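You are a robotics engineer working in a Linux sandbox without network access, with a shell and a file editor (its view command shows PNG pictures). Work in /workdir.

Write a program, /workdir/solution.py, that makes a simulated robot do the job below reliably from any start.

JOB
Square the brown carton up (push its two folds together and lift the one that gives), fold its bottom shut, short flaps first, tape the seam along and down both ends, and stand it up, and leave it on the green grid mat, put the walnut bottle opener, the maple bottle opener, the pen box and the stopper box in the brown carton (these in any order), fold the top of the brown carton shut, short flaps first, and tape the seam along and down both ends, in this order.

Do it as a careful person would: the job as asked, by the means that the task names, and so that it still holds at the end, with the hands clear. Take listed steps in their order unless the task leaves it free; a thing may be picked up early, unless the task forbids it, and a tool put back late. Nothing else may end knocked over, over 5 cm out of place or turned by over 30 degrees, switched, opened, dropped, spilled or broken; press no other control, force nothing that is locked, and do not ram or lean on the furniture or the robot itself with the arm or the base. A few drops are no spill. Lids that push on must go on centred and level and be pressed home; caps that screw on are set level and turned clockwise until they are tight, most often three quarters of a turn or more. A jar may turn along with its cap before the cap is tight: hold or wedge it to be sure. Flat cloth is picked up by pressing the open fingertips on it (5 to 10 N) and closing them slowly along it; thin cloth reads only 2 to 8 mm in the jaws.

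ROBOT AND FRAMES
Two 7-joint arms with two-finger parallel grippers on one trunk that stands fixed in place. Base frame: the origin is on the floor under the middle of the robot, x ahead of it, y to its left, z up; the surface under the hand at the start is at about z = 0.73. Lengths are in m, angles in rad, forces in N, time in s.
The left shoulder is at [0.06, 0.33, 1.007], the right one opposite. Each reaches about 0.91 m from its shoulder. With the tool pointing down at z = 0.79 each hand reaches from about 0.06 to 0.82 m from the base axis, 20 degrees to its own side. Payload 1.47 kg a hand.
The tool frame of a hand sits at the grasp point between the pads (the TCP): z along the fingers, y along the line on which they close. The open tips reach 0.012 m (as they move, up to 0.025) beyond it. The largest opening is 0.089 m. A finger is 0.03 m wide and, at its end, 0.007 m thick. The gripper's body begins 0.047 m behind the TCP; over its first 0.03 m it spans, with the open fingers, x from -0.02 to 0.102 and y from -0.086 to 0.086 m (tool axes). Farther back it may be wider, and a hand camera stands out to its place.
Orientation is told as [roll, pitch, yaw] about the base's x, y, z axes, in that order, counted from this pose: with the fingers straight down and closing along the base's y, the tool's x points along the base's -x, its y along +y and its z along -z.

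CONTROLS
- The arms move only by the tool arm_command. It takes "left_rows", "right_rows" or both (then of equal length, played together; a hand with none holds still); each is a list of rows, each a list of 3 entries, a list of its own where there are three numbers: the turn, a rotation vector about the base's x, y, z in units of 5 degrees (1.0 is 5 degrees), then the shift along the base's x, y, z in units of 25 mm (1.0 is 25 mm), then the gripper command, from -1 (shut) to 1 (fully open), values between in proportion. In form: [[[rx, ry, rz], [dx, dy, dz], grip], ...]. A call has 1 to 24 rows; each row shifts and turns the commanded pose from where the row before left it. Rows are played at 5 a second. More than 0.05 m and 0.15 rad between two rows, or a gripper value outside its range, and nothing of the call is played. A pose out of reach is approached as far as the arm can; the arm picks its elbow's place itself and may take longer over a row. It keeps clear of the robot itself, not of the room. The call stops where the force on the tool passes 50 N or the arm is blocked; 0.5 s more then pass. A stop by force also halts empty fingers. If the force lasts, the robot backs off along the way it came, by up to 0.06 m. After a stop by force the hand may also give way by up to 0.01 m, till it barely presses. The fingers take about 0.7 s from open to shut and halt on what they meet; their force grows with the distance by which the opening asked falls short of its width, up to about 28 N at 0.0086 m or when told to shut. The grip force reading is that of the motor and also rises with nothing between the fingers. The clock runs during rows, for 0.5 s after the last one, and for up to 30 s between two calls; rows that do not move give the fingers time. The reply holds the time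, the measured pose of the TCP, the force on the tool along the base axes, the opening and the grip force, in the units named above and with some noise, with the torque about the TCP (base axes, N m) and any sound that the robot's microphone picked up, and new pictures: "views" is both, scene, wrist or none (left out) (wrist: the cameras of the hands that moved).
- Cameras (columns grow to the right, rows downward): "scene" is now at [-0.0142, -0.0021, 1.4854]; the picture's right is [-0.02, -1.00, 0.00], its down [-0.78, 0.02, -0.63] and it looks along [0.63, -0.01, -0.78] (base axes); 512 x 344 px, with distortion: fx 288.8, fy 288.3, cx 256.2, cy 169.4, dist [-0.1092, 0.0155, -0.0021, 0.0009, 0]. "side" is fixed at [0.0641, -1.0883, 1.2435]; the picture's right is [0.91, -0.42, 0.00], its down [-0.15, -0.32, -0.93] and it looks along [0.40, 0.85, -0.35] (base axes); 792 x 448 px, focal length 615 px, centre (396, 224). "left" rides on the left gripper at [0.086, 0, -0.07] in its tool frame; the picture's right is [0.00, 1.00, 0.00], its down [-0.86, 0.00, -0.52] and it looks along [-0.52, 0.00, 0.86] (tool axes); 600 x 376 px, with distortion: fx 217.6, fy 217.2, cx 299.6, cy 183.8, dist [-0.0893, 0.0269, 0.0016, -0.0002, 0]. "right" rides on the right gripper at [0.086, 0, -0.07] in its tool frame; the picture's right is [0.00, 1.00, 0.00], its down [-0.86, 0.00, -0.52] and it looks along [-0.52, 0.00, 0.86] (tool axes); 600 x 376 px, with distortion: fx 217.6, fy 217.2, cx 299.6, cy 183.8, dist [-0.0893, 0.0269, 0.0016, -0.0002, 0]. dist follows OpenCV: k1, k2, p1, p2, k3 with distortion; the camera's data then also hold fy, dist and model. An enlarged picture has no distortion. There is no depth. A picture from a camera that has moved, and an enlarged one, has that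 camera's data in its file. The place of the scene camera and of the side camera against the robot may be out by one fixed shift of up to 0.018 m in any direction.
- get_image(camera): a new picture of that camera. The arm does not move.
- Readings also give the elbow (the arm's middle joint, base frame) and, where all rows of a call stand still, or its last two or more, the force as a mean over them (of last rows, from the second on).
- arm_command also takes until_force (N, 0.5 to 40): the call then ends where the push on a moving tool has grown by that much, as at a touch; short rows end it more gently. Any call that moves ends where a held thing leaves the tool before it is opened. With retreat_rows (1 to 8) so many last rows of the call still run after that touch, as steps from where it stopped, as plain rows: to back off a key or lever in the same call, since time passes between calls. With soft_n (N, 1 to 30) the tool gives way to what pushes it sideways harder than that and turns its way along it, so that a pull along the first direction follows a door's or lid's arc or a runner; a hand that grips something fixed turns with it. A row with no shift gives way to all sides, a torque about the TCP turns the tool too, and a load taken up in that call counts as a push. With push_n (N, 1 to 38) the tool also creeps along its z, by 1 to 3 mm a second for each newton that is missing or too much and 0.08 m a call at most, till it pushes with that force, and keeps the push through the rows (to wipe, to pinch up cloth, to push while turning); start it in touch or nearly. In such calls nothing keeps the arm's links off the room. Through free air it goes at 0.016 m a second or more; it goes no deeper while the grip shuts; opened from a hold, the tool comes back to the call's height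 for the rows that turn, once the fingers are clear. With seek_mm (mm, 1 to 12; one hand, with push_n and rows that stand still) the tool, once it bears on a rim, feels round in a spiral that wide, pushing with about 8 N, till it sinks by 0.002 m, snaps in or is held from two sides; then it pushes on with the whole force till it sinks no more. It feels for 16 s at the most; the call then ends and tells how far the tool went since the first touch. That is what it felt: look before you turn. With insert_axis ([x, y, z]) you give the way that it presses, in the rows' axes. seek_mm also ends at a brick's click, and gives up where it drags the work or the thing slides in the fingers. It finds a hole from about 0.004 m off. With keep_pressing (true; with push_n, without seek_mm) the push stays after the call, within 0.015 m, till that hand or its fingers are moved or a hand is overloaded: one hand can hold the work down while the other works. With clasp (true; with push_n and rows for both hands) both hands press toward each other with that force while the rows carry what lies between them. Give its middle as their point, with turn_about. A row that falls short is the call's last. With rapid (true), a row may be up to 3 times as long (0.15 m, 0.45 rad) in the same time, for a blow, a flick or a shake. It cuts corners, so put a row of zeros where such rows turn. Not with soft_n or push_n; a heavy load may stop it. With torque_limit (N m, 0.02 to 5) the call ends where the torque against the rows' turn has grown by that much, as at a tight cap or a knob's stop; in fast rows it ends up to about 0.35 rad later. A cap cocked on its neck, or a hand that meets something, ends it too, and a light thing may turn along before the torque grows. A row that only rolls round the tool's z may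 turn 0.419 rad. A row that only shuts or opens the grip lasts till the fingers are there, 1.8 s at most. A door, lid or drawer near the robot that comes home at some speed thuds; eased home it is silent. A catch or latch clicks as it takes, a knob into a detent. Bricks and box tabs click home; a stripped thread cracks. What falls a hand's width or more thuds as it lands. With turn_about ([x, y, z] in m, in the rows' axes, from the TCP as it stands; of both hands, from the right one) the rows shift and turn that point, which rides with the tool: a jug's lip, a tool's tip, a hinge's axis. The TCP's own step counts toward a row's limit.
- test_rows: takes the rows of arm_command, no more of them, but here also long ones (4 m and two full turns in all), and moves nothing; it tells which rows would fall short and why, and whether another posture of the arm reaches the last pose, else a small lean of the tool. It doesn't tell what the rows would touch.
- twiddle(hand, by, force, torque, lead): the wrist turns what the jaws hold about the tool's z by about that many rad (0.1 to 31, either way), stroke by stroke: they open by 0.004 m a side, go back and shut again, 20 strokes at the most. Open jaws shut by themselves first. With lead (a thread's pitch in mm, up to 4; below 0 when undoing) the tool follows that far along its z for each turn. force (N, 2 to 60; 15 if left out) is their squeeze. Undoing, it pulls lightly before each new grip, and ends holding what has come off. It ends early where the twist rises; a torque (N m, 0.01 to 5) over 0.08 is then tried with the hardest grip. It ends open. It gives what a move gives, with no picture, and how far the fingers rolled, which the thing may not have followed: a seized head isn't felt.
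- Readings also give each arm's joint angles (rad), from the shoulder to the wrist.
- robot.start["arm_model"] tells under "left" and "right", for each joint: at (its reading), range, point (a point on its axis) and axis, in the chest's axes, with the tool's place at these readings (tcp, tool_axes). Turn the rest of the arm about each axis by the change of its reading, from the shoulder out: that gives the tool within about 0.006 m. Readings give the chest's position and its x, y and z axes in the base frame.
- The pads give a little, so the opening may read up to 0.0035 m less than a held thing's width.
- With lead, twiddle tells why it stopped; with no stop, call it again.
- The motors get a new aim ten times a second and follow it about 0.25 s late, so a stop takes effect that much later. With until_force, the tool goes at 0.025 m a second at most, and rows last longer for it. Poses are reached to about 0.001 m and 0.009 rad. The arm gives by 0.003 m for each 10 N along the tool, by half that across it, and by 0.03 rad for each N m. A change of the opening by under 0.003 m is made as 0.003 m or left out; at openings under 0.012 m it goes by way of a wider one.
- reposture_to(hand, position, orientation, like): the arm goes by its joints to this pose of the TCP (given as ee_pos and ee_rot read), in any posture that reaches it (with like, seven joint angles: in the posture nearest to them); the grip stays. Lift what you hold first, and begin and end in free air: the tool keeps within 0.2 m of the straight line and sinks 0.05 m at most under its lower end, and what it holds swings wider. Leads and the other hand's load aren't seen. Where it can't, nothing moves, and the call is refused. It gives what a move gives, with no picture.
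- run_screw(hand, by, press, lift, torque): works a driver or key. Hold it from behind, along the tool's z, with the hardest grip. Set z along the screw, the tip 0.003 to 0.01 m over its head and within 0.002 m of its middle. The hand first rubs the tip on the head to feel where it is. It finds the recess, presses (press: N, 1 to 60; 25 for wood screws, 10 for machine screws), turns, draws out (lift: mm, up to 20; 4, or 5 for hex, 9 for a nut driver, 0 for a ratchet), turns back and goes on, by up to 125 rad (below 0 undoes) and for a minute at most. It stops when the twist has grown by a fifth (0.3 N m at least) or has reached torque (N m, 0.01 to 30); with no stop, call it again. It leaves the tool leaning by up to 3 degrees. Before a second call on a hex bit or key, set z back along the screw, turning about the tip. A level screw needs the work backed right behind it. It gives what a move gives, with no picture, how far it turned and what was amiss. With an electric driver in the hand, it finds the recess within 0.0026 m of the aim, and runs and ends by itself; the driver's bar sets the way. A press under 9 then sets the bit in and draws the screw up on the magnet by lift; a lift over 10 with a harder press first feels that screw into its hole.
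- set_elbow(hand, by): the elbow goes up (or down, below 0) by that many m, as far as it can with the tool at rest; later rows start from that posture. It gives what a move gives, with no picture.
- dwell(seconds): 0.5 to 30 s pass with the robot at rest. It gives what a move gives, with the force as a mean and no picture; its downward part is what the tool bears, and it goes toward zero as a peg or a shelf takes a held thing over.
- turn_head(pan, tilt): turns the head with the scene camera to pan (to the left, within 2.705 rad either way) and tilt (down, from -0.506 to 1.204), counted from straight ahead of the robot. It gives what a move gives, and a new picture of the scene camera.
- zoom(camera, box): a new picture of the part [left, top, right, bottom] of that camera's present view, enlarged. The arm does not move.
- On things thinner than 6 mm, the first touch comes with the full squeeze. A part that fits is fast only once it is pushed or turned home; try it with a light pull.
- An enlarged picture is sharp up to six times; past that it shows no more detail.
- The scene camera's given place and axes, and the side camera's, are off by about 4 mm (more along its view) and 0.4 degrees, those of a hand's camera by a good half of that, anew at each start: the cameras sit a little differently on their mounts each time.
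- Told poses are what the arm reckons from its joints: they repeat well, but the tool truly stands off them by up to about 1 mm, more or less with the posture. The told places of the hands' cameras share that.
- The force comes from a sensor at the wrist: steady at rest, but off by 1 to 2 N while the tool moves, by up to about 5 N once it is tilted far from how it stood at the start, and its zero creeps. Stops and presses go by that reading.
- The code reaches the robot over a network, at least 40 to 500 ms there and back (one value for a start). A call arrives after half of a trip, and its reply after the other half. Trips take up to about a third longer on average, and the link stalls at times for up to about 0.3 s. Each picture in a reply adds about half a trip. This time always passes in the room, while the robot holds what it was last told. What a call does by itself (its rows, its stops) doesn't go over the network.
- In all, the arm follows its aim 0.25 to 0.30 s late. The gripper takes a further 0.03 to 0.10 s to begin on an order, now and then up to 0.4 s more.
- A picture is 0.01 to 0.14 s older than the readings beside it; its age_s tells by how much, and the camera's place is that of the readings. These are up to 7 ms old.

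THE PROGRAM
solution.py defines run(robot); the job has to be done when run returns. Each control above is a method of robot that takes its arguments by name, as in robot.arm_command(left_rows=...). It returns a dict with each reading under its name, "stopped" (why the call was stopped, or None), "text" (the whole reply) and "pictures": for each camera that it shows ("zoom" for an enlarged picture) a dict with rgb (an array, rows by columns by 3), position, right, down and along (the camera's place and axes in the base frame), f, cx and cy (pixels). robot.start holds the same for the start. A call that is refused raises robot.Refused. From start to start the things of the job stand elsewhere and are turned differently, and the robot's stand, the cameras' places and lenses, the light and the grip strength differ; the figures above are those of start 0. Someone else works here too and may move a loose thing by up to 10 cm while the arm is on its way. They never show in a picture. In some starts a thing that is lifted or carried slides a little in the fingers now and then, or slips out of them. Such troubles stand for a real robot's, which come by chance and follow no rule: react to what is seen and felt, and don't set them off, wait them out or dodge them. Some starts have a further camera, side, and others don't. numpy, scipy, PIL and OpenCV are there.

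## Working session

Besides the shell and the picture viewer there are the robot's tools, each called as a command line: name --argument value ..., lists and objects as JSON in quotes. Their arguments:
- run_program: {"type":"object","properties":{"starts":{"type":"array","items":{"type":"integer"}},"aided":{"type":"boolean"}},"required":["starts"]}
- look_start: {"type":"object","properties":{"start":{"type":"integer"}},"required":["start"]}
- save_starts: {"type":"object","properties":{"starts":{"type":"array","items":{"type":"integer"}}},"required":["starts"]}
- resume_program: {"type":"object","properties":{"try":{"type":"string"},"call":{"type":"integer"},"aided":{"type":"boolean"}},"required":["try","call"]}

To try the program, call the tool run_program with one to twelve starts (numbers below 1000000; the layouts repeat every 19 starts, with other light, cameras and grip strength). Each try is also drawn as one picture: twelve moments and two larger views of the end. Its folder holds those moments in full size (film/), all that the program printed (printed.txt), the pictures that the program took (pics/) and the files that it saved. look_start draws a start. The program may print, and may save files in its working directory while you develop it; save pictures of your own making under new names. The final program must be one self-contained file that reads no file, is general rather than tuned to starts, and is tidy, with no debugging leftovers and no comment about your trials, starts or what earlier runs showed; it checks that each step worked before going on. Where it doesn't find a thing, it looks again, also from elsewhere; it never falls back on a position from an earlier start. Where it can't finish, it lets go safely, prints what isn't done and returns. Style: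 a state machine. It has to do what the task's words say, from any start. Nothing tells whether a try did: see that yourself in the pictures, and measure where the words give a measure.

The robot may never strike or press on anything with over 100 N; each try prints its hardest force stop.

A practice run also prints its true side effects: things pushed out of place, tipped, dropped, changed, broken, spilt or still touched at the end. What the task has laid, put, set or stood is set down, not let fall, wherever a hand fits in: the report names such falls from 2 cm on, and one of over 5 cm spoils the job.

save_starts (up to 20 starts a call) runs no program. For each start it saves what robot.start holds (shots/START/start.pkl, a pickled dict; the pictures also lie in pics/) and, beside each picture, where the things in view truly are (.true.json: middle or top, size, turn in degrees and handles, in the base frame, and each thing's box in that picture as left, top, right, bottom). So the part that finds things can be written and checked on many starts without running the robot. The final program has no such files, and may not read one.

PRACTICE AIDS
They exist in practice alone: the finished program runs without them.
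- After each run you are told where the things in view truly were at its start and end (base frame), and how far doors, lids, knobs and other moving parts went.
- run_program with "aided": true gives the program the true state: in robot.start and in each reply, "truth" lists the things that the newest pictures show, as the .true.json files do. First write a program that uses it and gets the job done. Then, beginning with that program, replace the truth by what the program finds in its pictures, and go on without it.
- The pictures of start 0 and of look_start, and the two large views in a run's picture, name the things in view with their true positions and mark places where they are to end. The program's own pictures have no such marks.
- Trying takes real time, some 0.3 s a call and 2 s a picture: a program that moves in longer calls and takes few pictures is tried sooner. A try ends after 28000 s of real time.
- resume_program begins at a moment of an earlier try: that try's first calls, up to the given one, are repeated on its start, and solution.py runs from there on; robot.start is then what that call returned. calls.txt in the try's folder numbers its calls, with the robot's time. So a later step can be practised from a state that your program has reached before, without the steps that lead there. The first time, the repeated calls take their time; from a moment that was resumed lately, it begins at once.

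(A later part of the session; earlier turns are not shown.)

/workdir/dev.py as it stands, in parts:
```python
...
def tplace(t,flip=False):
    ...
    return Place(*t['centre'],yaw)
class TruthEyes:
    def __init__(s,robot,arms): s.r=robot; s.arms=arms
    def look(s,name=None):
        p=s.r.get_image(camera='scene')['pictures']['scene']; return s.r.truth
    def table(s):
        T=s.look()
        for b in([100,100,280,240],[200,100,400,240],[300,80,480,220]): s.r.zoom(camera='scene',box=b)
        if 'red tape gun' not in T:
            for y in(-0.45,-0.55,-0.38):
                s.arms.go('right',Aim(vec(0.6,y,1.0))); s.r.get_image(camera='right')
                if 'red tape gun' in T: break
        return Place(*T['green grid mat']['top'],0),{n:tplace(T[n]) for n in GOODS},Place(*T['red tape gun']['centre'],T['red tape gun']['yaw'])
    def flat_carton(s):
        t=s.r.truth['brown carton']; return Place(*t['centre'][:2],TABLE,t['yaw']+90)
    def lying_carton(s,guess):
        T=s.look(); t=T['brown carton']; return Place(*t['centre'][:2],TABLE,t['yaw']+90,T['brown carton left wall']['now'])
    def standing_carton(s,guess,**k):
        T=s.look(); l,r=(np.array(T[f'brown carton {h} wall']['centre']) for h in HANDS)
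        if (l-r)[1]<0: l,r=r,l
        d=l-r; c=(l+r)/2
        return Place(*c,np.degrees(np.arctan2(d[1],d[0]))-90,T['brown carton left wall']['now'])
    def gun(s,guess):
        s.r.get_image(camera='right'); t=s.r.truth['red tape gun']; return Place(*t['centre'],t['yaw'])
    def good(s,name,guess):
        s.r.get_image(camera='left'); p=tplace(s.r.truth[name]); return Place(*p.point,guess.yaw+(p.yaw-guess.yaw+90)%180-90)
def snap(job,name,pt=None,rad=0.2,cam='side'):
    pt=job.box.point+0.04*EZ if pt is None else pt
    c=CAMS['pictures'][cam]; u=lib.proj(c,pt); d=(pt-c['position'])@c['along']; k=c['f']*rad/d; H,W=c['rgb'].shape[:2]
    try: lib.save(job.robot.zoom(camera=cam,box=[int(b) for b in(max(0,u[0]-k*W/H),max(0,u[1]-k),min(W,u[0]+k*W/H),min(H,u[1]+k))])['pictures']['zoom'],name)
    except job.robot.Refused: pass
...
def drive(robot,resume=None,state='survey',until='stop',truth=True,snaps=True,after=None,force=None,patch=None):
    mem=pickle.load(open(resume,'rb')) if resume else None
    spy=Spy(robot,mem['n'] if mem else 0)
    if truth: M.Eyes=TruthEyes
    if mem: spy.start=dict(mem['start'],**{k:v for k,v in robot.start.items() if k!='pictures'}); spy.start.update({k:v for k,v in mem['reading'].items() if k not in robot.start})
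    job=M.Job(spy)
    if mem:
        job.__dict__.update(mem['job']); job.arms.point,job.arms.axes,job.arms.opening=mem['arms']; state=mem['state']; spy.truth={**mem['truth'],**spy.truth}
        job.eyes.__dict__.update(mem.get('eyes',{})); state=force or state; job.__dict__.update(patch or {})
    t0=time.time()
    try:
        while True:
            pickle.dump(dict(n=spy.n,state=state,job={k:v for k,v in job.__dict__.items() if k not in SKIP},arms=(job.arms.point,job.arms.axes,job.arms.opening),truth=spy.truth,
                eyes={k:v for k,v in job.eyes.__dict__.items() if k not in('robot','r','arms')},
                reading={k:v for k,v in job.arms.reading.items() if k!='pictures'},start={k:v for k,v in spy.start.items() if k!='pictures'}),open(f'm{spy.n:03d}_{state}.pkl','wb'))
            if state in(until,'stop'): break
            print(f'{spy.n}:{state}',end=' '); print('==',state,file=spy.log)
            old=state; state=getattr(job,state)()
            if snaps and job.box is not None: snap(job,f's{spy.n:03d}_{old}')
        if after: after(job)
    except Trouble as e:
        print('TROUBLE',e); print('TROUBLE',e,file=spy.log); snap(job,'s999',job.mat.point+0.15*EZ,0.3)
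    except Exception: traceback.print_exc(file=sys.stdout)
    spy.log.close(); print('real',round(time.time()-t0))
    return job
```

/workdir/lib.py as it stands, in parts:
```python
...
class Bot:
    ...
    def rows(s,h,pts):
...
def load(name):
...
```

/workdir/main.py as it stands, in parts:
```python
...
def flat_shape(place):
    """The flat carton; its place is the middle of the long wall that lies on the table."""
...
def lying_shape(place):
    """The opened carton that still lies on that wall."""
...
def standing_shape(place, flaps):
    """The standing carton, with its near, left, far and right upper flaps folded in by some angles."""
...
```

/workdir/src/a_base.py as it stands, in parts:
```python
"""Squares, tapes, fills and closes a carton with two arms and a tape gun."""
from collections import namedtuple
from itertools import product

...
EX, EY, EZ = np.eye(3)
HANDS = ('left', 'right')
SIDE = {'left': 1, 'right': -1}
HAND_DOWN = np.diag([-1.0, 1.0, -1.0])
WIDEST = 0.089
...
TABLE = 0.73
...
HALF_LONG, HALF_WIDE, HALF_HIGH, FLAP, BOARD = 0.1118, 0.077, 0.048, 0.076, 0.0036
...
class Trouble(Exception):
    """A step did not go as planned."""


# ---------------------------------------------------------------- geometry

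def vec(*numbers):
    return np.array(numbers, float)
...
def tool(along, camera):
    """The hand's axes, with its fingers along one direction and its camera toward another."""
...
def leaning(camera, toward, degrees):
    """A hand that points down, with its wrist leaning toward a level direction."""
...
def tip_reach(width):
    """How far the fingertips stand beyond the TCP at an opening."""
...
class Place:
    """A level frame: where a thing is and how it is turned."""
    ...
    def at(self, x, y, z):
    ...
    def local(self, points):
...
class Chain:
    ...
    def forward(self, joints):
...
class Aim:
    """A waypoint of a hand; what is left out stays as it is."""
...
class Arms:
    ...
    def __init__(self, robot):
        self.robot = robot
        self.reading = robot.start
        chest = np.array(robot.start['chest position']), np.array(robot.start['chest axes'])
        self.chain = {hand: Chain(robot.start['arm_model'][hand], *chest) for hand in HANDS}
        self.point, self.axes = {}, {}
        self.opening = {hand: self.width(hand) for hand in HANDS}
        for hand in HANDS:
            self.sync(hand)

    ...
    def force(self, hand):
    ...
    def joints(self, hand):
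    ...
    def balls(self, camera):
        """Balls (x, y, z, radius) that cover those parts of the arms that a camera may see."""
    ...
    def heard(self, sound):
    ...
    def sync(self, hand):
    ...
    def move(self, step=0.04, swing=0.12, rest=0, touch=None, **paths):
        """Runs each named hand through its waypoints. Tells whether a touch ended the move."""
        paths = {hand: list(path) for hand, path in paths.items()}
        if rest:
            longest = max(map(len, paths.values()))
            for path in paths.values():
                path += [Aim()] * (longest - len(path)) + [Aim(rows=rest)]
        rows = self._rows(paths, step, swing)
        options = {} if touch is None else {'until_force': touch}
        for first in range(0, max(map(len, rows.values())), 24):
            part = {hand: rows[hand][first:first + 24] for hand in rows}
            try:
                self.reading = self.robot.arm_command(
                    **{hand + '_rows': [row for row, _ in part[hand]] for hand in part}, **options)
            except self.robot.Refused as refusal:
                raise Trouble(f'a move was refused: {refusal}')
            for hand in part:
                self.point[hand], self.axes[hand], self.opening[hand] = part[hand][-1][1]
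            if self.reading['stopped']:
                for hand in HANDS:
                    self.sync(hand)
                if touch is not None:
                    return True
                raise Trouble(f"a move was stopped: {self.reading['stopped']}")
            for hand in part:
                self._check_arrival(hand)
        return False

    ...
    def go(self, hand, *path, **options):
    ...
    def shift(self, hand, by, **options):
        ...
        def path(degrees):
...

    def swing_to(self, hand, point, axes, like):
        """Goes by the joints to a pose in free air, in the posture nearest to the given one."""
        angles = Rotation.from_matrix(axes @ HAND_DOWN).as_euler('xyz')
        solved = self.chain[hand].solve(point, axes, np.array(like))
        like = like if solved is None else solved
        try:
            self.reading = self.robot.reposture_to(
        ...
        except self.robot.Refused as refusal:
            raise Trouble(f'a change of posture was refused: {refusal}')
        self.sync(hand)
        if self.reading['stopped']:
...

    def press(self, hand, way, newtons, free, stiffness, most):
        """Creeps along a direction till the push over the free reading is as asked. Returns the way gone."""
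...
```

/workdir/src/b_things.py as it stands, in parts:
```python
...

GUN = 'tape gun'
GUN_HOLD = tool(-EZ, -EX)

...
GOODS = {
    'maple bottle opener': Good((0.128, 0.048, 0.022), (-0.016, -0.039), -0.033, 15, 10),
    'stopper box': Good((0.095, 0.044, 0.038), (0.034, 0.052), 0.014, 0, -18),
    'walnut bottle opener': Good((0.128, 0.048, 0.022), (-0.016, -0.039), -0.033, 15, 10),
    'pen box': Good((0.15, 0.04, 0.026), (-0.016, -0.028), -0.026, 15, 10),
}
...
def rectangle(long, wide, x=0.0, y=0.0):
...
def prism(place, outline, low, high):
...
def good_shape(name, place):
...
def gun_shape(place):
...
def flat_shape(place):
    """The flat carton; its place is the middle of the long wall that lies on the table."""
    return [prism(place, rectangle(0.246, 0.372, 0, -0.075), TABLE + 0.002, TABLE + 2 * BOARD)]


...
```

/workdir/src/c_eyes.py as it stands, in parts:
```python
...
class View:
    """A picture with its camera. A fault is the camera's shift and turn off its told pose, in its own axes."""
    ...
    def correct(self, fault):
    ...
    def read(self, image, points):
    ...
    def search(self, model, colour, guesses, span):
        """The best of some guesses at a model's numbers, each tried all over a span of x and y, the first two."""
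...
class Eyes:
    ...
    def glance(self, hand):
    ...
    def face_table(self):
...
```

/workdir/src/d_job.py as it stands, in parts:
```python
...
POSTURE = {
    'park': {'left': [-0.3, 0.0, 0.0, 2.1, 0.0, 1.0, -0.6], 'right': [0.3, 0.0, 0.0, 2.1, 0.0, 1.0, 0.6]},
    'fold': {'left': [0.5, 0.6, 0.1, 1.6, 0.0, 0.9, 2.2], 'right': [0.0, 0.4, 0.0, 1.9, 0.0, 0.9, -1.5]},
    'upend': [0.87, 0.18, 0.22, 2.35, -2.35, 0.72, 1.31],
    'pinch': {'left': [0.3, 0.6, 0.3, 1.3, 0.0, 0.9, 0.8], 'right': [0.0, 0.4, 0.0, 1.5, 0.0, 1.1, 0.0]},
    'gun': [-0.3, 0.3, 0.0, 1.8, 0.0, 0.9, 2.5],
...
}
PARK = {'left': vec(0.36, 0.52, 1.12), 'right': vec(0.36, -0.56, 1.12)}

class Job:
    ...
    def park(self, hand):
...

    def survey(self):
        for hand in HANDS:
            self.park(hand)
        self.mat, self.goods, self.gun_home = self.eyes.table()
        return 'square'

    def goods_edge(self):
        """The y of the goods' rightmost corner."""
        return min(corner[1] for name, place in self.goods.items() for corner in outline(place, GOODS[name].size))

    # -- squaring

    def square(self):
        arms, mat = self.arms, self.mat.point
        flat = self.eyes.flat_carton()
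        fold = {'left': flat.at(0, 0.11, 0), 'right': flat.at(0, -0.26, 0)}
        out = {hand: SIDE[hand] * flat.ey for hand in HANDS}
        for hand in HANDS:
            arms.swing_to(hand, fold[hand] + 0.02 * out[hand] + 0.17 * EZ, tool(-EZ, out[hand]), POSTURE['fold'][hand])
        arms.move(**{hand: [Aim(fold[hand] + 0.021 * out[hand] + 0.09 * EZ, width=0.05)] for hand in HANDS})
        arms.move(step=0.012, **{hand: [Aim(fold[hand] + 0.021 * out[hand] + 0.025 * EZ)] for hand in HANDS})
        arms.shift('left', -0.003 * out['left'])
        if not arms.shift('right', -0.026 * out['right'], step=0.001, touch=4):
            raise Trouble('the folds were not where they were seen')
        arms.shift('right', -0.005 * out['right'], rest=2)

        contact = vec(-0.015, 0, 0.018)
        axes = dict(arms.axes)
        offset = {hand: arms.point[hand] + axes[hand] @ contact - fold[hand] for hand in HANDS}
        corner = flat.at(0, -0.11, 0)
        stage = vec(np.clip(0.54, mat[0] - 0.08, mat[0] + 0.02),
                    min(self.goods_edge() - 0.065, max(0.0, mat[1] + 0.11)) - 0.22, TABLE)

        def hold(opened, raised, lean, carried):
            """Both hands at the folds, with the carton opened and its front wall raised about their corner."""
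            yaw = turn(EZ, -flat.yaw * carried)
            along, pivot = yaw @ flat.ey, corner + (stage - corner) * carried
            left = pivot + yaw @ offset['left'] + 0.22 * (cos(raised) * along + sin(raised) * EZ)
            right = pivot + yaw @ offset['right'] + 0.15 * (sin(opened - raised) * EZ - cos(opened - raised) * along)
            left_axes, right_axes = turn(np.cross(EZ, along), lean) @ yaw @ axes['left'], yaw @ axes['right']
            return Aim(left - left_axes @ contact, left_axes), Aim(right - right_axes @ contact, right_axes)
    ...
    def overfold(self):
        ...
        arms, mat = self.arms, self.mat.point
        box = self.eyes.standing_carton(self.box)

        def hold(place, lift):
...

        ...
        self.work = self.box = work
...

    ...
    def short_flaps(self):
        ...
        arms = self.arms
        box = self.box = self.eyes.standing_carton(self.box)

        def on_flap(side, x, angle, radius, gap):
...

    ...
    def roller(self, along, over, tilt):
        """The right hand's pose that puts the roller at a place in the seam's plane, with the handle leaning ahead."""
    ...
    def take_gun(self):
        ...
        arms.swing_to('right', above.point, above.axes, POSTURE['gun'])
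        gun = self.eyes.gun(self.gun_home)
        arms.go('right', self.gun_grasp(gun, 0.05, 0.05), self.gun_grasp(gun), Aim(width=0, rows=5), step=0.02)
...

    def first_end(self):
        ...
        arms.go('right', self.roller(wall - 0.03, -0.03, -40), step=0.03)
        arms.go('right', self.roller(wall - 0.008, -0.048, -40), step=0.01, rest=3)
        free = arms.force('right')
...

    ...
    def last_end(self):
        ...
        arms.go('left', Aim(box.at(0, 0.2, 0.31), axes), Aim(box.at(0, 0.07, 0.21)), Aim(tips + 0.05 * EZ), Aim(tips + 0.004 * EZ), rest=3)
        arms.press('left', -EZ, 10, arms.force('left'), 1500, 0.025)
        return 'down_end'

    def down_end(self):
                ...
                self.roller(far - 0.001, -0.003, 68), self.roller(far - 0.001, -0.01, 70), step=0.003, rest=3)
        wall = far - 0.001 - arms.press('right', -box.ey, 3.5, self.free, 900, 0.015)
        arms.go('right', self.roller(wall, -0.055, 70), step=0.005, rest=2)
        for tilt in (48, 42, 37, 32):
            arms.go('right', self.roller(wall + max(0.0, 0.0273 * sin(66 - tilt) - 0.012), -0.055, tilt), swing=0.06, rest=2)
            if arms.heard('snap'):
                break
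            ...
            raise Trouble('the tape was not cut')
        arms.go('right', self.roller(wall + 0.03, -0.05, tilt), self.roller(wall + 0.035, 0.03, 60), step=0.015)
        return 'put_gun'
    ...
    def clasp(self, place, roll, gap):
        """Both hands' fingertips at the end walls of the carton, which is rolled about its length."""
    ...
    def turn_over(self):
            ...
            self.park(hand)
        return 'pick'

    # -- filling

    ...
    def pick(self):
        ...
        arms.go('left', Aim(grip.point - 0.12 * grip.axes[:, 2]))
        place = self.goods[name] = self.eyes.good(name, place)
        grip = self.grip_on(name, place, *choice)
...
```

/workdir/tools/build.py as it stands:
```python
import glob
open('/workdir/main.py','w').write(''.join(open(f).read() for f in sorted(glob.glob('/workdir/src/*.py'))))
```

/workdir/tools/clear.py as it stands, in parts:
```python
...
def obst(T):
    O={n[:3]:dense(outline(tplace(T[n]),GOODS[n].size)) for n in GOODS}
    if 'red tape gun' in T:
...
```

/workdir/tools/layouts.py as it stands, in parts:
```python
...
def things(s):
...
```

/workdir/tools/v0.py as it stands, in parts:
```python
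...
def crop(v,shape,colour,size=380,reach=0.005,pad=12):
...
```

```bash
cd /workdir && python3 - <<'EOF'
p='/workdir/src/a_base.py'; s=open(p).read()
s=s.replace('from collections import namedtuple\n','import re\nfrom collections import namedtuple\n',1)
s=s.replace('''    """A step did not go as planned."""
''','''    """A step did not go as planned."""


class Slipped(Trouble):
    """A hand lost what it carried."""
''')
s=s.replace("""        self.point, self.axes = {}, {}
""","""        self.point, self.axes, self.loaded = {}, {}, set()
""")
s=s.replace("""            if self.reading['stopped']:
                for hand in HANDS:
                    self.sync(hand)
                if touch is not None:
                    return True
                raise Trouble(f"a move was stopped: {self.reading['stopped']}")
""","""            why = self.reading['stopped']
            if why:
                for hand in HANDS:
                    self.sync(hand)
                if 'left the tool' in why:
                    if any(f'{hand} hand' in why for hand in self.loaded):
                        raise Slipped(why)
                    reached = first + int(re.search(r'\\d+', why).group()) - 1
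                    return self.move(step, swing, 0, touch,
                                     **{hand: [Aim(*state) for _, state in rows[hand][reached:]] for hand in rows})
                if touch is None:
                    raise Trouble(why)
                return True
""")
s=s.replace("def swing_to(self, hand, point, axes, like):","def swing_to(self, hand, point, axes, like, splits=2):")
s=s.replace("""            raise Trouble(f'a change of posture was refused: {refusal}')
""","""            if not splits:
                raise Trouble(f'a change of posture was refused: {refusal}')
            between = (self.joints(hand) + like) / 2
            halfway = (self.point[hand] + point) / 2 + 0.04 * EZ
            self.swing_to(hand, halfway, self.chain[hand].forward(between)[1], between, splits - 1)
            return self.swing_to(hand, point, axes, like, splits - 1)
""")
open(p,'w').write(s)

p='/workdir/src/b_things.py'; s=open(p).read()
s+='''

def clearance(place, size, points):
    """The least level distance of some points from a rectangle."""
    over = np.abs(place.local(points)[:, :2]) - np.array(size) / 2
    return (np.linalg.norm(np.maximum(over, 0), axis=1) + np.minimum(over.max(axis=1), 0)).min()


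def footprint(shape):
    """Points close together all round the foot of a shape."""
    feet = [np.float32(body[:, :2]) for body in shape]
    hulls = [np.pad(cv2.convexHull(foot)[:, 0], ((0, 0), (0, 1))) for foot in feet]
    return np.vstack([np.linspace(first, last, 2 + int(np.linalg.norm(last - first) / 0.01))
                      for hull in hulls for first, last in zip(hull, np.roll(hull, 1, axis=0))])
'''
s=s.replace("rectangle(0.246, 0.372, 0, -0.075)","rectangle(*FLAT, 0, (FOLD['left'] + FOLD['right']) / 2)")
s=s.replace("GUN = 'tape gun'\n","FLAT, FOLD = (0.246, 0.372), {'left': 0.11, 'right': -0.26}\nGUN = 'tape gun'\n")
open(p,'w').write(s)

p='/workdir/src/d_job.py'; s=open(p).read()
a=s.index("    def survey(self):"); b=s.index("        arms.move(step=0.012, **{hand: [Aim(fold[hand] + 0.021")
s=s[:a]+'''    def survey(self):
        """Sees the mat with each hand's camera from both sides, which trues the cameras, and then finds the things."""
        arms, eyes = self.arms, self.eyes
        lane = {'left': 0.05, 'right': -0.35}
        arms.move(**{hand: [Aim(vec(0.45, lane[hand], 1.03), HAND_DOWN, WIDEST)] for hand in HANDS})
        views = [eyes.glance(hand) for hand in HANDS]
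        for hand in HANDS:
            arms.swing_to(hand, vec(0.62, lane[hand], 1.03), tool(-EZ, EX), POSTURE['park'][hand])
        views += [eyes.glance(hand) for hand in HANDS]
        for hand in HANDS:
            self.park(hand)
        eyes.face_table()
        self.mat = eyes.calibrate(views)
        self.goods = {name: eyes.good(name, Place(*self.mat.at(0.05, 0.42, 0), 0), (0.27, 0.27)) for name in GOODS}
        self.gun_home = eyes.gun(Place(*self.mat.at(0, -0.35, 0), 0), (0.18, 0.16))
        self.box = Place(*self.mat.at(0, 0.075, 0), 0)
        return 'make_room'

    def obstacles(self):
        shapes = [good_shape(name, place) for name, place in self.goods.items()] + [gun_shape(self.gun_home)]
        return np.vstack([footprint(shape) for shape in shapes])

    def goods_edge(self):
        """The y of the goods' rightmost corner."""
        return min(good_shape(name, place)[0][:, 1].min() for name, place in self.goods.items())

    # -- squaring

    def make_room(self):
        """Slides the flat carton till there is room for the fingers at both of its folds."""
        arms, mat, obstacles = self.arms, self.mat.point, self.obstacles()
        flat = self.box = self.eyes.flat_carton(self.box)
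        centre = flat.at(0, (FOLD['left'] + FOLD['right']) / 2, 0)

        def moved(x, y, yaw):
            return Place(*(centre + vec(x, y, 0)), flat.yaw + yaw)

        def room(place):
            away = FLAT[1] / 2 + 0.023
            return min(clearance(Place(*place.at(0, side * away, 0), place.yaw), (0.1, 0.03), obstacles) for side in (1, -1))

        def depth(place):
            return prism(place, rectangle(*FLAT), 0, 0)[:, 0].max()

        def merit(slide):
            place = moved(*slide)
            swept = min(clearance(moved(*(share * slide)), FLAT, obstacles) for share in (0.25, 0.5, 0.75, 1))
            if swept < least or depth(place) > deepest or place.point[0] < mat[0] - 0.09:
                return -1
            return min(room(place), 0.016) - 0.04 * np.linalg.norm(slide[:2]) - 0.0001 * abs(slide[2]) - 0.00005 * abs(place.yaw)

        now = moved(0, 0, 0)
        if room(now) > 0.005:
            return 'square'
        least, deepest = min(0.005, clearance(now, FLAT, obstacles)), max(depth(now), mat[0] + 0.14)
        goal = moved(*max(vec(*product(np.arange(-0.1, 0.045, 0.01), np.arange(-0.08, 0.085, 0.01), range(-16, 17, 4))), key=merit))
        if room(goal) < room(now) + 0.003:
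            if room(now) > 0:
                return 'square'
            raise Trouble('there is no room at the folds of the flat carton')
        top = (2 * BOARD + tip_reach(0.08)) * EZ
        arms.go('right', Aim(centre + 0.2 * EZ, tool(-EZ, flat.ex), 0.08), Aim(centre + top + 0.03 * EZ))
        arms.go('right', Aim(centre + top + 0.004 * EZ), step=0.015, rest=3)
        arms.press('right', -EZ, 8, arms.force('right'), 2500, 0.015)
        arms.go('right', Aim(arms.point['right'] + goal.point - centre, tool(-EZ, goal.ex)), step=0.005, swing=0.03)
        arms.shift('right', 0.15 * EZ)
        self.park('right')
        return 'make_room'

    def square(self):
        arms, mat, flat = self.arms, self.mat.point, self.box
        for hand in HANDS:
            out = SIDE[hand] * flat.ey
            arms.swing_to(hand, flat.at(0, FOLD[hand], 0.17) + 0.02 * out, tool(-EZ, out), POSTURE['fold'][hand])
        fold = {hand: flat.at(0, FOLD[hand], 0) for hand in HANDS}
        out = {hand: SIDE[hand] * flat.ey for hand in HANDS}
        self.eyes.flat_carton(flat, 'left')
        arms.move(**{hand: [Aim(fold[hand] + 0.021 * out[hand] + 0.09 * EZ, width=0.05)] for hand in HANDS})
'''+s[b:]
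s=s.replace("self.eyes.gun(self.gun_home)","self.eyes.gun(self.gun_home, hand='right')")
s=s.replace("self.eyes.good(name, place)","self.eyes.good(name, place, hand='left')")
s=s.replace("""        box = self.box = self.eyes.standing_carton(self.box)
        axes = leaning(-box.ey, box.ey, 40)""","""        box = self.box = self.eyes.standing_carton(self.box, (37, 50, 37, 50))
        axes = leaning(-box.ey, box.ey, 40)""")
s=s.replace("""        box = self.eyes.standing_carton(self.box)
        for hand, aim in self.clasp(box, 0, 0.06)""","""        box = self.eyes.standing_carton(self.box, SHUT)
        for hand, aim in self.clasp(box, 0, 0.06)""")
s=s.replace("PARK = {","SHUT = (90, 90, 90, 90)\nPARK = {",1)
s=s.replace("self.roller(wall - 0.008, -0.048, -40)","self.roller(wall - 0.008, -0.038, -40)")
s=s.replace("arms.press('left', -EZ, 10, arms.force('left'), 1500, 0.025)","arms.press('left', -EZ, 13, arms.force('left'), 1500, 0.028)")
s=s.replace("arms.press('right', -box.ey, 3.5, self.free, 900, 0.015)","arms.press('right', -box.ey, 5.2, self.free, 900, 0.016)")
s=s.replace("self.roller(wall, -0.055, 70)","self.roller(wall, -0.044, 70)").replace("- 0.012), -0.055, tilt)","- 0.012), -0.044, tilt)").replace("self.roller(wall + 0.03, -0.05, tilt)","self.roller(wall + 0.03, -0.04, tilt)")
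s=s.replace("""            if arms.heard('snap'):""","""            if tilt < 45 and arms.heard('snap'):""").replace("for tilt in (48, 42, 37, 32):","for tilt in (50, 41, 37, 32):")
s=s.replace("""            return 'pick'
        return 'short_flaps'""","""            return 'pick'
        self.park('left')
        return 'short_flaps'""")
open(p,'w').write(s)

p='/workdir/dev.py'; s=open(p).read()
a=s.index("class TruthEyes:"); b=s.index("def snap(job")
s=s[:a]+'''def true_place(T,name):
    try:
        if name in GOODS: return tplace(T[name])
        if name==GUN: return Place(*T['red tape gun']['centre'],T['red tape gun']['yaw'])
        t=T['brown carton']; sh=T['brown carton left wall']['now']
        if name!='standing carton': return Place(*t['centre'][:2],TABLE,t['yaw']+90,sh)
        l,r=(np.array(T[f'brown carton {h} wall']['centre']) for h in HANDS)
        if (l-r)[1]<0: l,r=r,l
        d=l-r; return Place(*(l+r)/2,np.degrees(np.arctan2(d[1],d[0]))-90,sh)
    except KeyError: return None
RealEyes=M.Eyes
class TruthEyes(RealEyes):
    """the real eyes, with every look saved and compared with the truth"""
    def view(s,camera,picture):
        v=RealEyes.view(s,camera,picture); v.rec=dict(camera=camera,picture=picture,balls=s.arms.balls(camera),white=v.white,fault=s.faults[camera]); s.recs=getattr(s,'recs',[])+[v.rec]; return v
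    def calibrate(s,views):
        m=RealEyes.calibrate(s,views); t=s.robot.truth.get('green grid mat'); pickle.dump(dict(views=s.recs,truth=s.robot.truth),open('v_cal.pkl','wb')); s.recs=[]
        print('   cal',np.round((m.point-t['top'])[:2]*1000,1) if t else m.point,round(m.yaw,2),{c[0]:np.round(f*1000,1).tolist() for c,f in s.faults.items()},file=s.robot.log); return m
    def seek(s,name,views,guess,*a,**k):
        r=None; s.recs=[]
        try: r=RealEyes.seek(s,name,views,guess,*a,**k); return r
        finally:
            t=true_place(s.robot.truth,name); pickle.dump(dict(name=name,views=s.recs,guess=guess,true=t,truth=s.robot.truth,got=r),open(f'v{s.robot.n:03d}_{name.split()[0]}.pkl','wb'))
            o='none' if r is None else f"q{r.score:.2f} {np.round(r.more).astype(int).tolist()} "+(f"at {np.round(r.place.point[:2],3)} {r.place.yaw:.0f}" if t is None else f"err {np.round((r.place.point-t.point)[:2]*1000,1)} {(r.place.yaw-t.yaw+90)%180-90:.1f} sh{t.shear:.0f}")
            print('   see',name,s.recs[-1]['camera'] if s.recs else '',len(s.recs),o,file=s.robot.log,flush=True); s.recs=[]
'''+s[b:]
s=s.replace("if k not in('robot','r','arms')","if k not in('robot','r','arms','recs')")
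s=s.replace("    if truth: M.Eyes=TruthEyes\n","    M.Eyes=TruthEyes\n")
open(p,'w').write(s)
EOF
python3 tools/build.py
cat > solution.py <<'EOF'
import sys; sys.path.insert(0,'/workdir')
from dev import *
def run(robot): drive(robot,until='take_gun',snaps=False)
EOF
sed -i 's/outline(tplace(T\[n\]),GOODS\[n\].size)/prism(tplace(T[n]),rectangle(*GOODS[n].size[:2]),0,0)[:4]/' tools/clear.py; tools/py -c "import dev"
```

```text
(no output)
```

run_program --starts '[7,2]' --aided true

```text
start 7: the program ran to its end; ended at 169 s after 76 calls; force stops 0; side effects: carton front bottom is still touched; picture: runs/044_start7/film.png
truly, at the start (base frame, m): brown carton middle [0.656, -0.108, 0.732], turned -74.0 degrees; green grid mat top [0.638, -0.11, 0.73], turned -90.0 degrees; walnut bottle opener middle [0.553, 0.14, 0.741], turned -100.0 degrees; brown carton inside top [0.616, -0.119, 0.808], turned -74.0 degrees; maple bottle opener middle [0.493, 0.262, 0.741], turned -4.0 degrees; pen box middle [0.696, 0.325, 0.743], turned -122.0 degrees; stopper box middle [0.732, 0.174, 0.749], turned -133.0 degrees; brown carton front bottom flap middle [0.573, -0.132, 0.732], turned to 0.0 degrees (shut 90.0, open 0.0); brown carton left bottom flap middle [0.567, -0.097, 0.738], turned to 0.0 degrees (shut 90.0, open 0.0); brown carton back bottom flap middle [0.615, -0.276, 0.741], turned to 0.0 degrees (shut 90.0, open 0.0); brown carton right bottom flap middle [0.629, -0.308, 0.734], turned to -0.0 degrees (shut 90.0, open 0.0); brown carton left wall middle [0.646, -0.074, 0.738], turned to 2.0 degrees (shut 90.0, open 0.0); brown carton back wall middle [0.698, -0.251, 0.741], turned to 178.0 degrees (shut 90.0, open 0.0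); red tape gun middle [0.651, -0.436, 0.759], turned -17.0 degrees
truly, at the end (base frame, m): brown carton middle [0.526, -0.18, 0.855], turned -75.0 degrees; green grid mat top [0.638, -0.11, 0.73], turned -90.0 degrees; walnut bottle opener middle [0.553, 0.14, 0.741], turned -100.0 degrees; brown carton inside top [0.601, -0.159, 0.897], turned -75.0 degrees; maple bottle opener middle [0.493, 0.262, 0.741], turned -4.0 degrees; pen box middle [0.696, 0.325, 0.743], turned -122.0 degrees; stopper box middle [0.732, 0.174, 0.749], turned -133.0 degrees; brown carton left bottom flap middle [0.581, -0.088, 0.9], turned to 88.1 degrees (shut 90.0, open 0.0); brown carton left wall middle [0.571, -0.051, 0.854], turned to 90.3 degrees (shut 90.0, open 0.0); brown carton back bottom flap middle [0.675, -0.137, 0.941], turned to -1.0 degrees (shut 90.0, open 0.0); brown carton front bottom flap middle [0.561, -0.17, 0.918], turned to 67.4 degrees (shut 90.0, open 0.0); brown carton right bottom flap middle [0.62, -0.23, 0.9], turned to 88.4 degrees (shut 90.0, open 0.0); brown carton left top flap middle [0.57, -0.051, 0.772], turned to -1.3 degrees (shut 90.0, open 0.0); brown carton back wall middle [0.674, -0.138, 0.854], turned to 89.7 degrees (shut 90.0, open 0.0); brown carton right wall middle [0.63, -0.267, 0.855], turned to 90.3 degrees (shut 90.0, open 0.0); brown carton front top flap middle [0.527, -0.18, 0.769], turned to 1.1 degrees (shut 90.0, open 0.0)
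truly, parts that move: brown carton front bottom flap turns from 90 (shut) to 0 (open) degrees: 0 at the start, 0 to 67.4 on the way, 67.4 at the end; brown carton left bottom flap turns from 90 (shut) to 0 (open) degrees: 0 at the start, 0 to 89 on the way, 88.1 at the end; brown carton back bottom flap turns from 90 (shut) to 0 (open) degrees: 0 at the start, -11.5 to 4.7 on the way, -1 at the end; brown carton right bottom flap turns from 90 (shut) to 0 (open) degrees: -0 at the start, -0.7 to 90.7 on the way, 88.4 at the end; brown carton left wall turns from 90 (shut) to 0 (open) degrees: 2 at the start, 2 to 135 on the way, 90.3 at the end; brown carton back wall turns from 90 (shut) to 0 (open) degrees: 178 at the start, 45 to 178 on the way, 89.7 at the end; brown carton left top flap turns from 90 (shut) to 0 (open) degrees: 0 at the start, -1.4 to 0 on the way, -1.3 at the end; brown carton front top flap turns from 90 (shut) to 0 (open) degrees: 0 at the start, 0 to 1.4 on the way, 1.1 at the end
0:survey 16:make_room 26:make_room 27:square 47:upend 55:overfold 63:short_flaps 72:long_flaps TROUBLE the right hand fell short by 0.119 m
real 194

start 2: the program ran to its end; ended at 56 s after 32 calls; force stops 0; side effects: none; picture: runs/044_start2/film.png
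truly, at the start (base frame, m): brown carton middle [0.638, -0.185, 0.732], turned -90.0 degrees; green grid mat top [0.638, -0.26, 0.73], turned -90.0 degrees; walnut bottle opener middle [0.573, 0.005, 0.741], turned -90.0 degrees; brown carton inside top [0.596, -0.185, 0.808], turned -90.0 degrees; maple bottle opener middle [0.601, 0.136, 0.741], turned 178.0 degrees; pen box middle [0.745, 0.128, 0.743], turned 96.0 degrees; stopper box middle [0.705, -0.003, 0.749], turned 33.0 degrees; brown carton left bottom flap middle [0.556, -0.15, 0.738], turned to 0.0 degrees (shut 90.0, open 0.0); brown carton front bottom flap middle [0.552, -0.185, 0.732], turned to 0.0 degrees (shut 90.0, open 0.0); brown carton back bottom flap middle [0.552, -0.335, 0.741], turned to 0.0 degrees (shut 90.0, open 0.0); brown carton right bottom flap middle [0.556, -0.37, 0.734], turned to -0.0 degrees (shut 90.0, open 0.0); brown carton left wall middle [0.638, -0.15, 0.738], turned to 2.0 degrees (shut 90.0, open 0.0); brown carton back wall middle [0.638, -0.335, 0.741], turned to 178.0 degrees (shut 90.0, open 0.0); brown carton right wall middle [0.638, -0.37, 0.734], turned to 2.0 degrees (shut 90.0, open 0.0); brown carton left top flap middle [0.72, -0.15, 0.738], turned to 0.0 degrees (shut 90.0, open 0.0); brown carton front top flap middle [0.724, -0.185, 0.732], turned to 0.0 degrees (shut 90.0, open 0.0)
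truly, at the end (base frame, m): brown carton middle [0.613, -0.192, 0.732], turned -90.0 degrees; green grid mat top [0.638, -0.26, 0.73], turned -90.0 degrees; walnut bottle opener middle [0.573, 0.005, 0.741], turned -90.0 degrees; brown carton inside top [0.571, -0.192, 0.808], turned -90.0 degrees; maple bottle opener middle [0.601, 0.136, 0.741], turned 178.0 degrees; pen box middle [0.745, 0.128, 0.743], turned 96.0 degrees; stopper box middle [0.705, -0.003, 0.749], turned 33.0 degrees; red tape gun middle [0.662, -0.573, 0.759], turned 5.0 degrees; brown carton left wall middle [0.613, -0.157, 0.738], turned to 2.0 degrees (shut 90.0, open 0.0); brown carton right wall middle [0.612, -0.377, 0.734], turned to 2.0 degrees (shut 90.0, open 0.0); brown carton left bottom flap middle [0.53, -0.157, 0.738], turned to 0.0 degrees (shut 90.0, open 0.0); brown carton right top flap middle [0.694, -0.378, 0.734], turned to -0.0 degrees (shut 90.0, open 0.0); brown carton left top flap middle [0.695, -0.157, 0.738], turned to 0.0 degrees (shut 90.0, open 0.0); brown carton back wall middle [0.612, -0.342, 0.741], turned to 178.0 degrees (shut 90.0, open 0.0); brown carton right bottom flap middle [0.529, -0.377, 0.734], turned to -0.0 degrees (shut 90.0, open 0.0); brown carton back top flap middle [0.698, -0.343, 0.741], turned to 0.0 degrees (shut 90.0, open 0.0)
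truly, parts that move: brown carton left bottom flap turns from 90 (shut) to 0 (open) degrees: 0 at the start, 0 to 0 on the way, 0 at the end; brown carton front bottom flap turns from 90 (shut) to 0 (open) degrees: 0 at the start, 0 to 0.1 on the way, 0.1 at the end; brown carton back bottom flap turns from 90 (shut) to 0 (open) degrees: 0 at the start, 0 to 0 on the way, 0 at the end; brown carton right bottom flap turns from 90 (shut) to 0 (open) degrees: -0 at the start, -0 to -0 on the way, -0 at the end; brown carton left wall turns from 90 (shut) to 0 (open) degrees: 2 at the start, 2 to 2 on the way, 2 at the end; brown carton back wall turns from 90 (shut) to 0 (open) degrees: 178 at the start, 178 to 178 on the way, 178 at the end; brown carton right wall turns from 90 (shut) to 0 (open) degrees: 2 at the start, 2 to 2 on the way, 2 at the end; brown carton left top flap turns from 90 (shut) to 0 (open) degrees: 0 at the start, 0 to 0 on the way, 0 at the end
0:survey 16:make_room 26:make_room 27:square TROUBLE the flat carton was not found
real 57
```

```bash
cd /workdir; D=runs/044_start7 W=190 tools/lg | grep -v "^[0-9]* \(square\|overfold\|upend\)" ; D=runs/044_start2 tools/lg | grep "see\|cal"
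```

```text
== survey
1 survey:731 t2 L[0.45 0.051 1.03] F[0.0 -0.1 0.0] w89 R[0.45 -0.348 1.03] F[0.2 -0.1 0.0] w89  c[0.656, -0.108, 0.732] y-74.0 t0
4 survey:734 t8 L[0.62 0.05 1.03] F[0.1 -0.3 0.0] w89 q[0.3 0.6 0.3 1.1 -0.2 1.5 0.6] e[0.25 0.26 1.22] 
5 survey:734 t12 R[0.62 -0.35 1.03] F[0.0 0.2 0.4] w89 q[0.1 0.3 -0.2 1.5 0.1 1.4 -0.1] e[0.19 -0.32 1.27] 
8 park:723 t15 L[0.359 0.521 1.119] F[-0.2 -0.3 -0.2] w89 q[-0.4 -0.4 -0.1 2.0 -0.1 1.5 -0.5] e[-0.01 0.31 1.3] 
9 park:723 t17 R[0.36 -0.56 1.12] F[-0.1 0.1 0.0] w89 q[0.0 -0.4 -0.5 1.9 -0.2 1.6 -0.5] e[-0.01 -0.36 1.3] 
   cal [ 0.5 -0.9] 0.11 {'s': [-8.8, 4.1, 4.3, -0.8, -2.0, -3.1], 'l': [0.9, -2.5, 0.8, -0.9, 6.3, -3.1], 'r': [-0.6, -1.9, 1.4, -1.4, -1.1, -3.7]}
   see maple bottle opener scene 1 q0.83 [] err [-0.9 -1.3] -0.2 sh90
   see stopper box scene 1 q1.00 [] err [ 1.  -0.5] -0.3 sh90
   see walnut bottle opener scene 1 q0.83 [] err [ 0.1 -1.3] 0.4 sh90
   see pen box scene 1 q1.00 [] err [ 0.3 -0.6] 0.3 sh90
   see tape gun scene 1 q0.69 [] err [ 2.8 -2. ] 0.6 sh90
== make_room
   see flat carton scene 1 q0.70 [] err [ 2.8 -2.4] 1.8 sh2
18 make_room:788 t25 R[0.682 -0.182 0.782] F[0.0 0.2 0.2] w80 
19 make_room:789 t27 R[0.683 -0.182 0.758] F[0.3 -0.4 3.2] w80  c[0.656, -0.107, 0.732] y-74.0 t0
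20 make_room:790 t28 R[0.683 -0.182 0.758] F[-2.4 -0.9 7.3] w81 
21 make_room:790 t30 R[0.683 -0.182 0.757] F[-3.4 -1.0 9.3] w82 
22 make_room:790 t31 R[0.684 -0.182 0.757] F[-4.2 -1.4 11.0] w82  c[0.657, -0.107, 0.732] y-74.0 t0
23 make_room:791 t33 R[0.685 -0.146 0.757] F[-1.3 -4.2 9.9] w82  c[0.659, -0.078, 0.732] y-74.0 t0
24 make_room:792 t34 R[0.682 -0.142 0.835] F[-0.2 0.3 -0.3] w80  c[0.658, -0.077, 0.732] y-74.0 t0 stopped in row 3 (right hand): the held thing left the tool; the commanded pose is now the 
25 make_room:792 t35 R[0.682 -0.142 0.902] F[-0.3 0.3 0.5] w80 
26 park:723 t38 R[0.361 -0.56 1.12] F[0.1 0.4 0.1] w80 q[0.0 -0.4 -0.5 1.9 -0.2 1.6 -0.5] e[-0.01 -0.36 1.3] 
== make_room
   see flat carton scene 1 q0.70 [] err [ 2.7 -3. ] 2.0 sh2
== square
   see flat carton left 1 q0.68 [] err [ 3.5 -8.2] 1.4 sh2
47 park:723 t88 R[0.36 -0.56 1.121] F[0.0 0.0 0.2] w50 q[0.0 -0.4 -0.5 1.9 -0.2 1.6 -0.5] e[-0.01 -0.36 1.3] 
== upend
   see opened carton scene 1 q0.74 [61] err [-4.  -1.2] 0.3 sh56
== overfold
   see standing carton scene 1 q0.85 [58, 3, 1, 1, 0] err [-2.1 -3.9] -2.0 sh57
== short_flaps
   see standing carton scene 1 q0.89 [88, 1, 0, 0, 1] err [ 2.6 -0.6] 0.1 sh89
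65 short_flaps:913 t143 L[0.569 0.02 1.045] F[-0.2 -0.5 0.0] w0 
66 short_flaps:914 t144 R[0.637 -0.227 1.057] F[-0.1 0.1 -0.3] w88 
67 short_flaps:915 t146 L[0.573 0.006 1.023] F[-0.3 0.1 -0.1] w0 R[0.637 -0.226 1.024] F[0.1 0.1 -0.3] w88 
68 short_flaps:916 t148 L[0.574 0.0 0.963] F[0.0 0.1 0.2] w0 R[0.638 -0.226 0.958] F[-0.2 0.2 -0.1] w88 
69 short_flaps:918 t151 L[0.591 -0.055 0.95] F[-0.7 2.9 2.8] w0 R[0.622 -0.169 0.946] F[0.3 -3.4 2.0] w89 lb44 lw90 rb55 c[0.524, -0.179, 0.854] y-75.0 t90
70 short_flaps:919 t154 L[0.594 -0.061 0.934] F[-1.8 5.5 8.6] w0 r3N lb74 lw90 rb56 c[0.525, -0.18, 0.854] y-75.0 t90
71 short_flaps:920 t156 l3N R[0.616 -0.146 0.912] F[-0.2 -1.9 4.3] w90 lb89 lw90 rb90 c[0.524, -0.18, 0.854] y-75.0 t90
72 short_flaps:921 t158 L[0.552 0.015 1.005] F[0.3 -0.1 0.2] w0 r5N lb88 lw90 rb90 c[0.524, -0.18, 0.854] y-75.0 t90
== long_flaps
73 long_flaps:938 t162 L[0.494 -0.068 0.966] F[0.9 -0.5 0.1] w4 r4N 
74 long_flaps:939 t166 L[0.552 -0.052 0.927] F[-2.3 0.6 0.7] w4 r4N fb67 lb88 lw90 rb90 c[0.525, -0.179, 0.854] y-75.0 t90
75 long_flaps:937 t169 R[0.657 -0.214 1.018] F[-0.3 0.1 0.1] w40 fb67 lb88 lw90 rb88 c[0.526, -0.18, 0.855] y-75.0 t90 right hand out of reach, approached as far as the arm can: row 11 (row 
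TROUBLE the right hand fell short by 0.119 m
   cal [ 0.2 -0. ] -0.01 {'s': [-6.8, -5.2, 9.1, -2.2, -2.5, 4.0], 'l': [2.0, 0.9, -1.0, -0.3, -3.3, 0.2], 'r': [-1.2, -1.5, -4.2, 2.6, -2.9, 1.4]}
   see maple bottle opener scene 1 q0.89 [] err [-1.1 -0.2] -0.5 sh90
   see stopper box scene 1 q1.00 [] err [ 1.2 -0.1] -0.7 sh90
   see walnut bottle opener scene 1 q0.99 [] err [0.5 0.1] 0.0 sh90
   see pen box scene 1 q0.99 [] err [1.  0.3] -0.4 sh90
   see tape gun scene 1 q0.83 [] err [ 1.3 -0.4] 0.0 sh90
   see flat carton scene 1 q0.70 [] err [ 2.1 -1.8] 1.4 sh2
   see flat carton scene 1 q0.66 [] err [ 1.1 -2. ] 1.1 sh2
   see flat carton left 2 none
```

```bash
cd /workdir && D=runs/044_start7 W=400 tools/lg long_flaps | tail -2 | cut -c100-; cat > tools/vv.py <<'EOF'
"""replay saved looks: vv.py [-d] files"""
import sys,glob,time; sys.path.insert(0,'/workdir/tools')
from v0 import *
def mk(rec):
    v=View(rec['camera'],rec['picture'],rec['balls'],rec['white']); v.correct(rec['fault']); return v
def shape_of(name,p,more=(0,0,0,0)):
    if name in GOODS: return good_shape(name,p),name
    if name==GUN: return gun_shape(p),GUN
    return {'flat':lambda:flat_shape(p),'opened':lambda:lying_shape(p),'standing':lambda:standing_shape(p,more)}[name.split()[0]](),'carton'
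def flaps_of(T,up):
    k='top' if up else 'bottom'; return [T.get(f'brown carton {w} {k} flap',{}).get('now',0) for w in (('back','left','front','right') if up else ('front','left','back','right'))]
if __name__=='__main__':
    ims=[]
    for f in sys.argv[2:]:
        d=pickle.load(open(f,'rb')); v=mk(d['views'][-1]); p=d['true'] or d['guess']
        ims.append(crop(v,*shape_of(d['name'],p,flaps_of(d['truth'],p.point[2]<0.8)),size=int(sys.argv[1]),pad=20))
    cv2.imwrite('/workdir/tmp/m.png',np.hstack(ims))
EOF
ls runs/044_start*/v*; rm -f tmp/m.png; tools/py tools/vv.py 520 $(ls runs/044_start2/v*flat.pkl | tail -2) runs/044_start7/v*opened.pkl
```

```text
, 0.855] y-75.0 t90 right hand out of reach, approached as far as the arm can: row 11 (row 11: the arm is stretched; short by 0.00

runs/044_start2/v012_maple.pkl
runs/044_start2/v013_stopper.pkl
runs/044_start2/v014_walnut.pkl
runs/044_start2/v015_pen.pkl
runs/044_start2/v016_tape.pkl
runs/044_start2/v017_flat.pkl
runs/044_start2/v027_flat.pkl
runs/044_start2/v031_flat.pkl
runs/044_start2/v_cal.pkl
runs/044_start7/v012_maple.pkl
runs/044_start7/v013_stopper.pkl
runs/044_start7/v014_walnut.pkl
runs/044_start7/v015_pen.pkl
runs/044_start7/v016_tape.pkl
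runs/044_start7/v017_flat.pkl
runs/044_start7/v027_flat.pkl
runs/044_start7/v030_flat.pkl
runs/044_start7/v048_opened.pkl
runs/044_start7/v056_standing.pkl
runs/044_start7/v064_standing.pkl
runs/044_start7/v_cal.pklTraceback (most recent call last):
  File "/workdir/tools/vv.py", line 3, in <module>
    from v0 import *
  File "/workdir/tools/v0.py", line 5, in <module>
    from dev import tplace
  File "/workdir/dev.py", line 65, in <module>
    class TruthEyes(RealEyes):
    ...<12 lines>...
                print('   see',name,s.recs[-1]['camera'] if s.recs else '',len(s.recs),o,file=s.robot.log,flush=True); s.recs=[]
TypeError: function() argument 'code' must be code, not str
```

View /workdir/tmp/m.png

```text
The path /workdir/tmp/m.png does not exist. Please provide a valid path.
```

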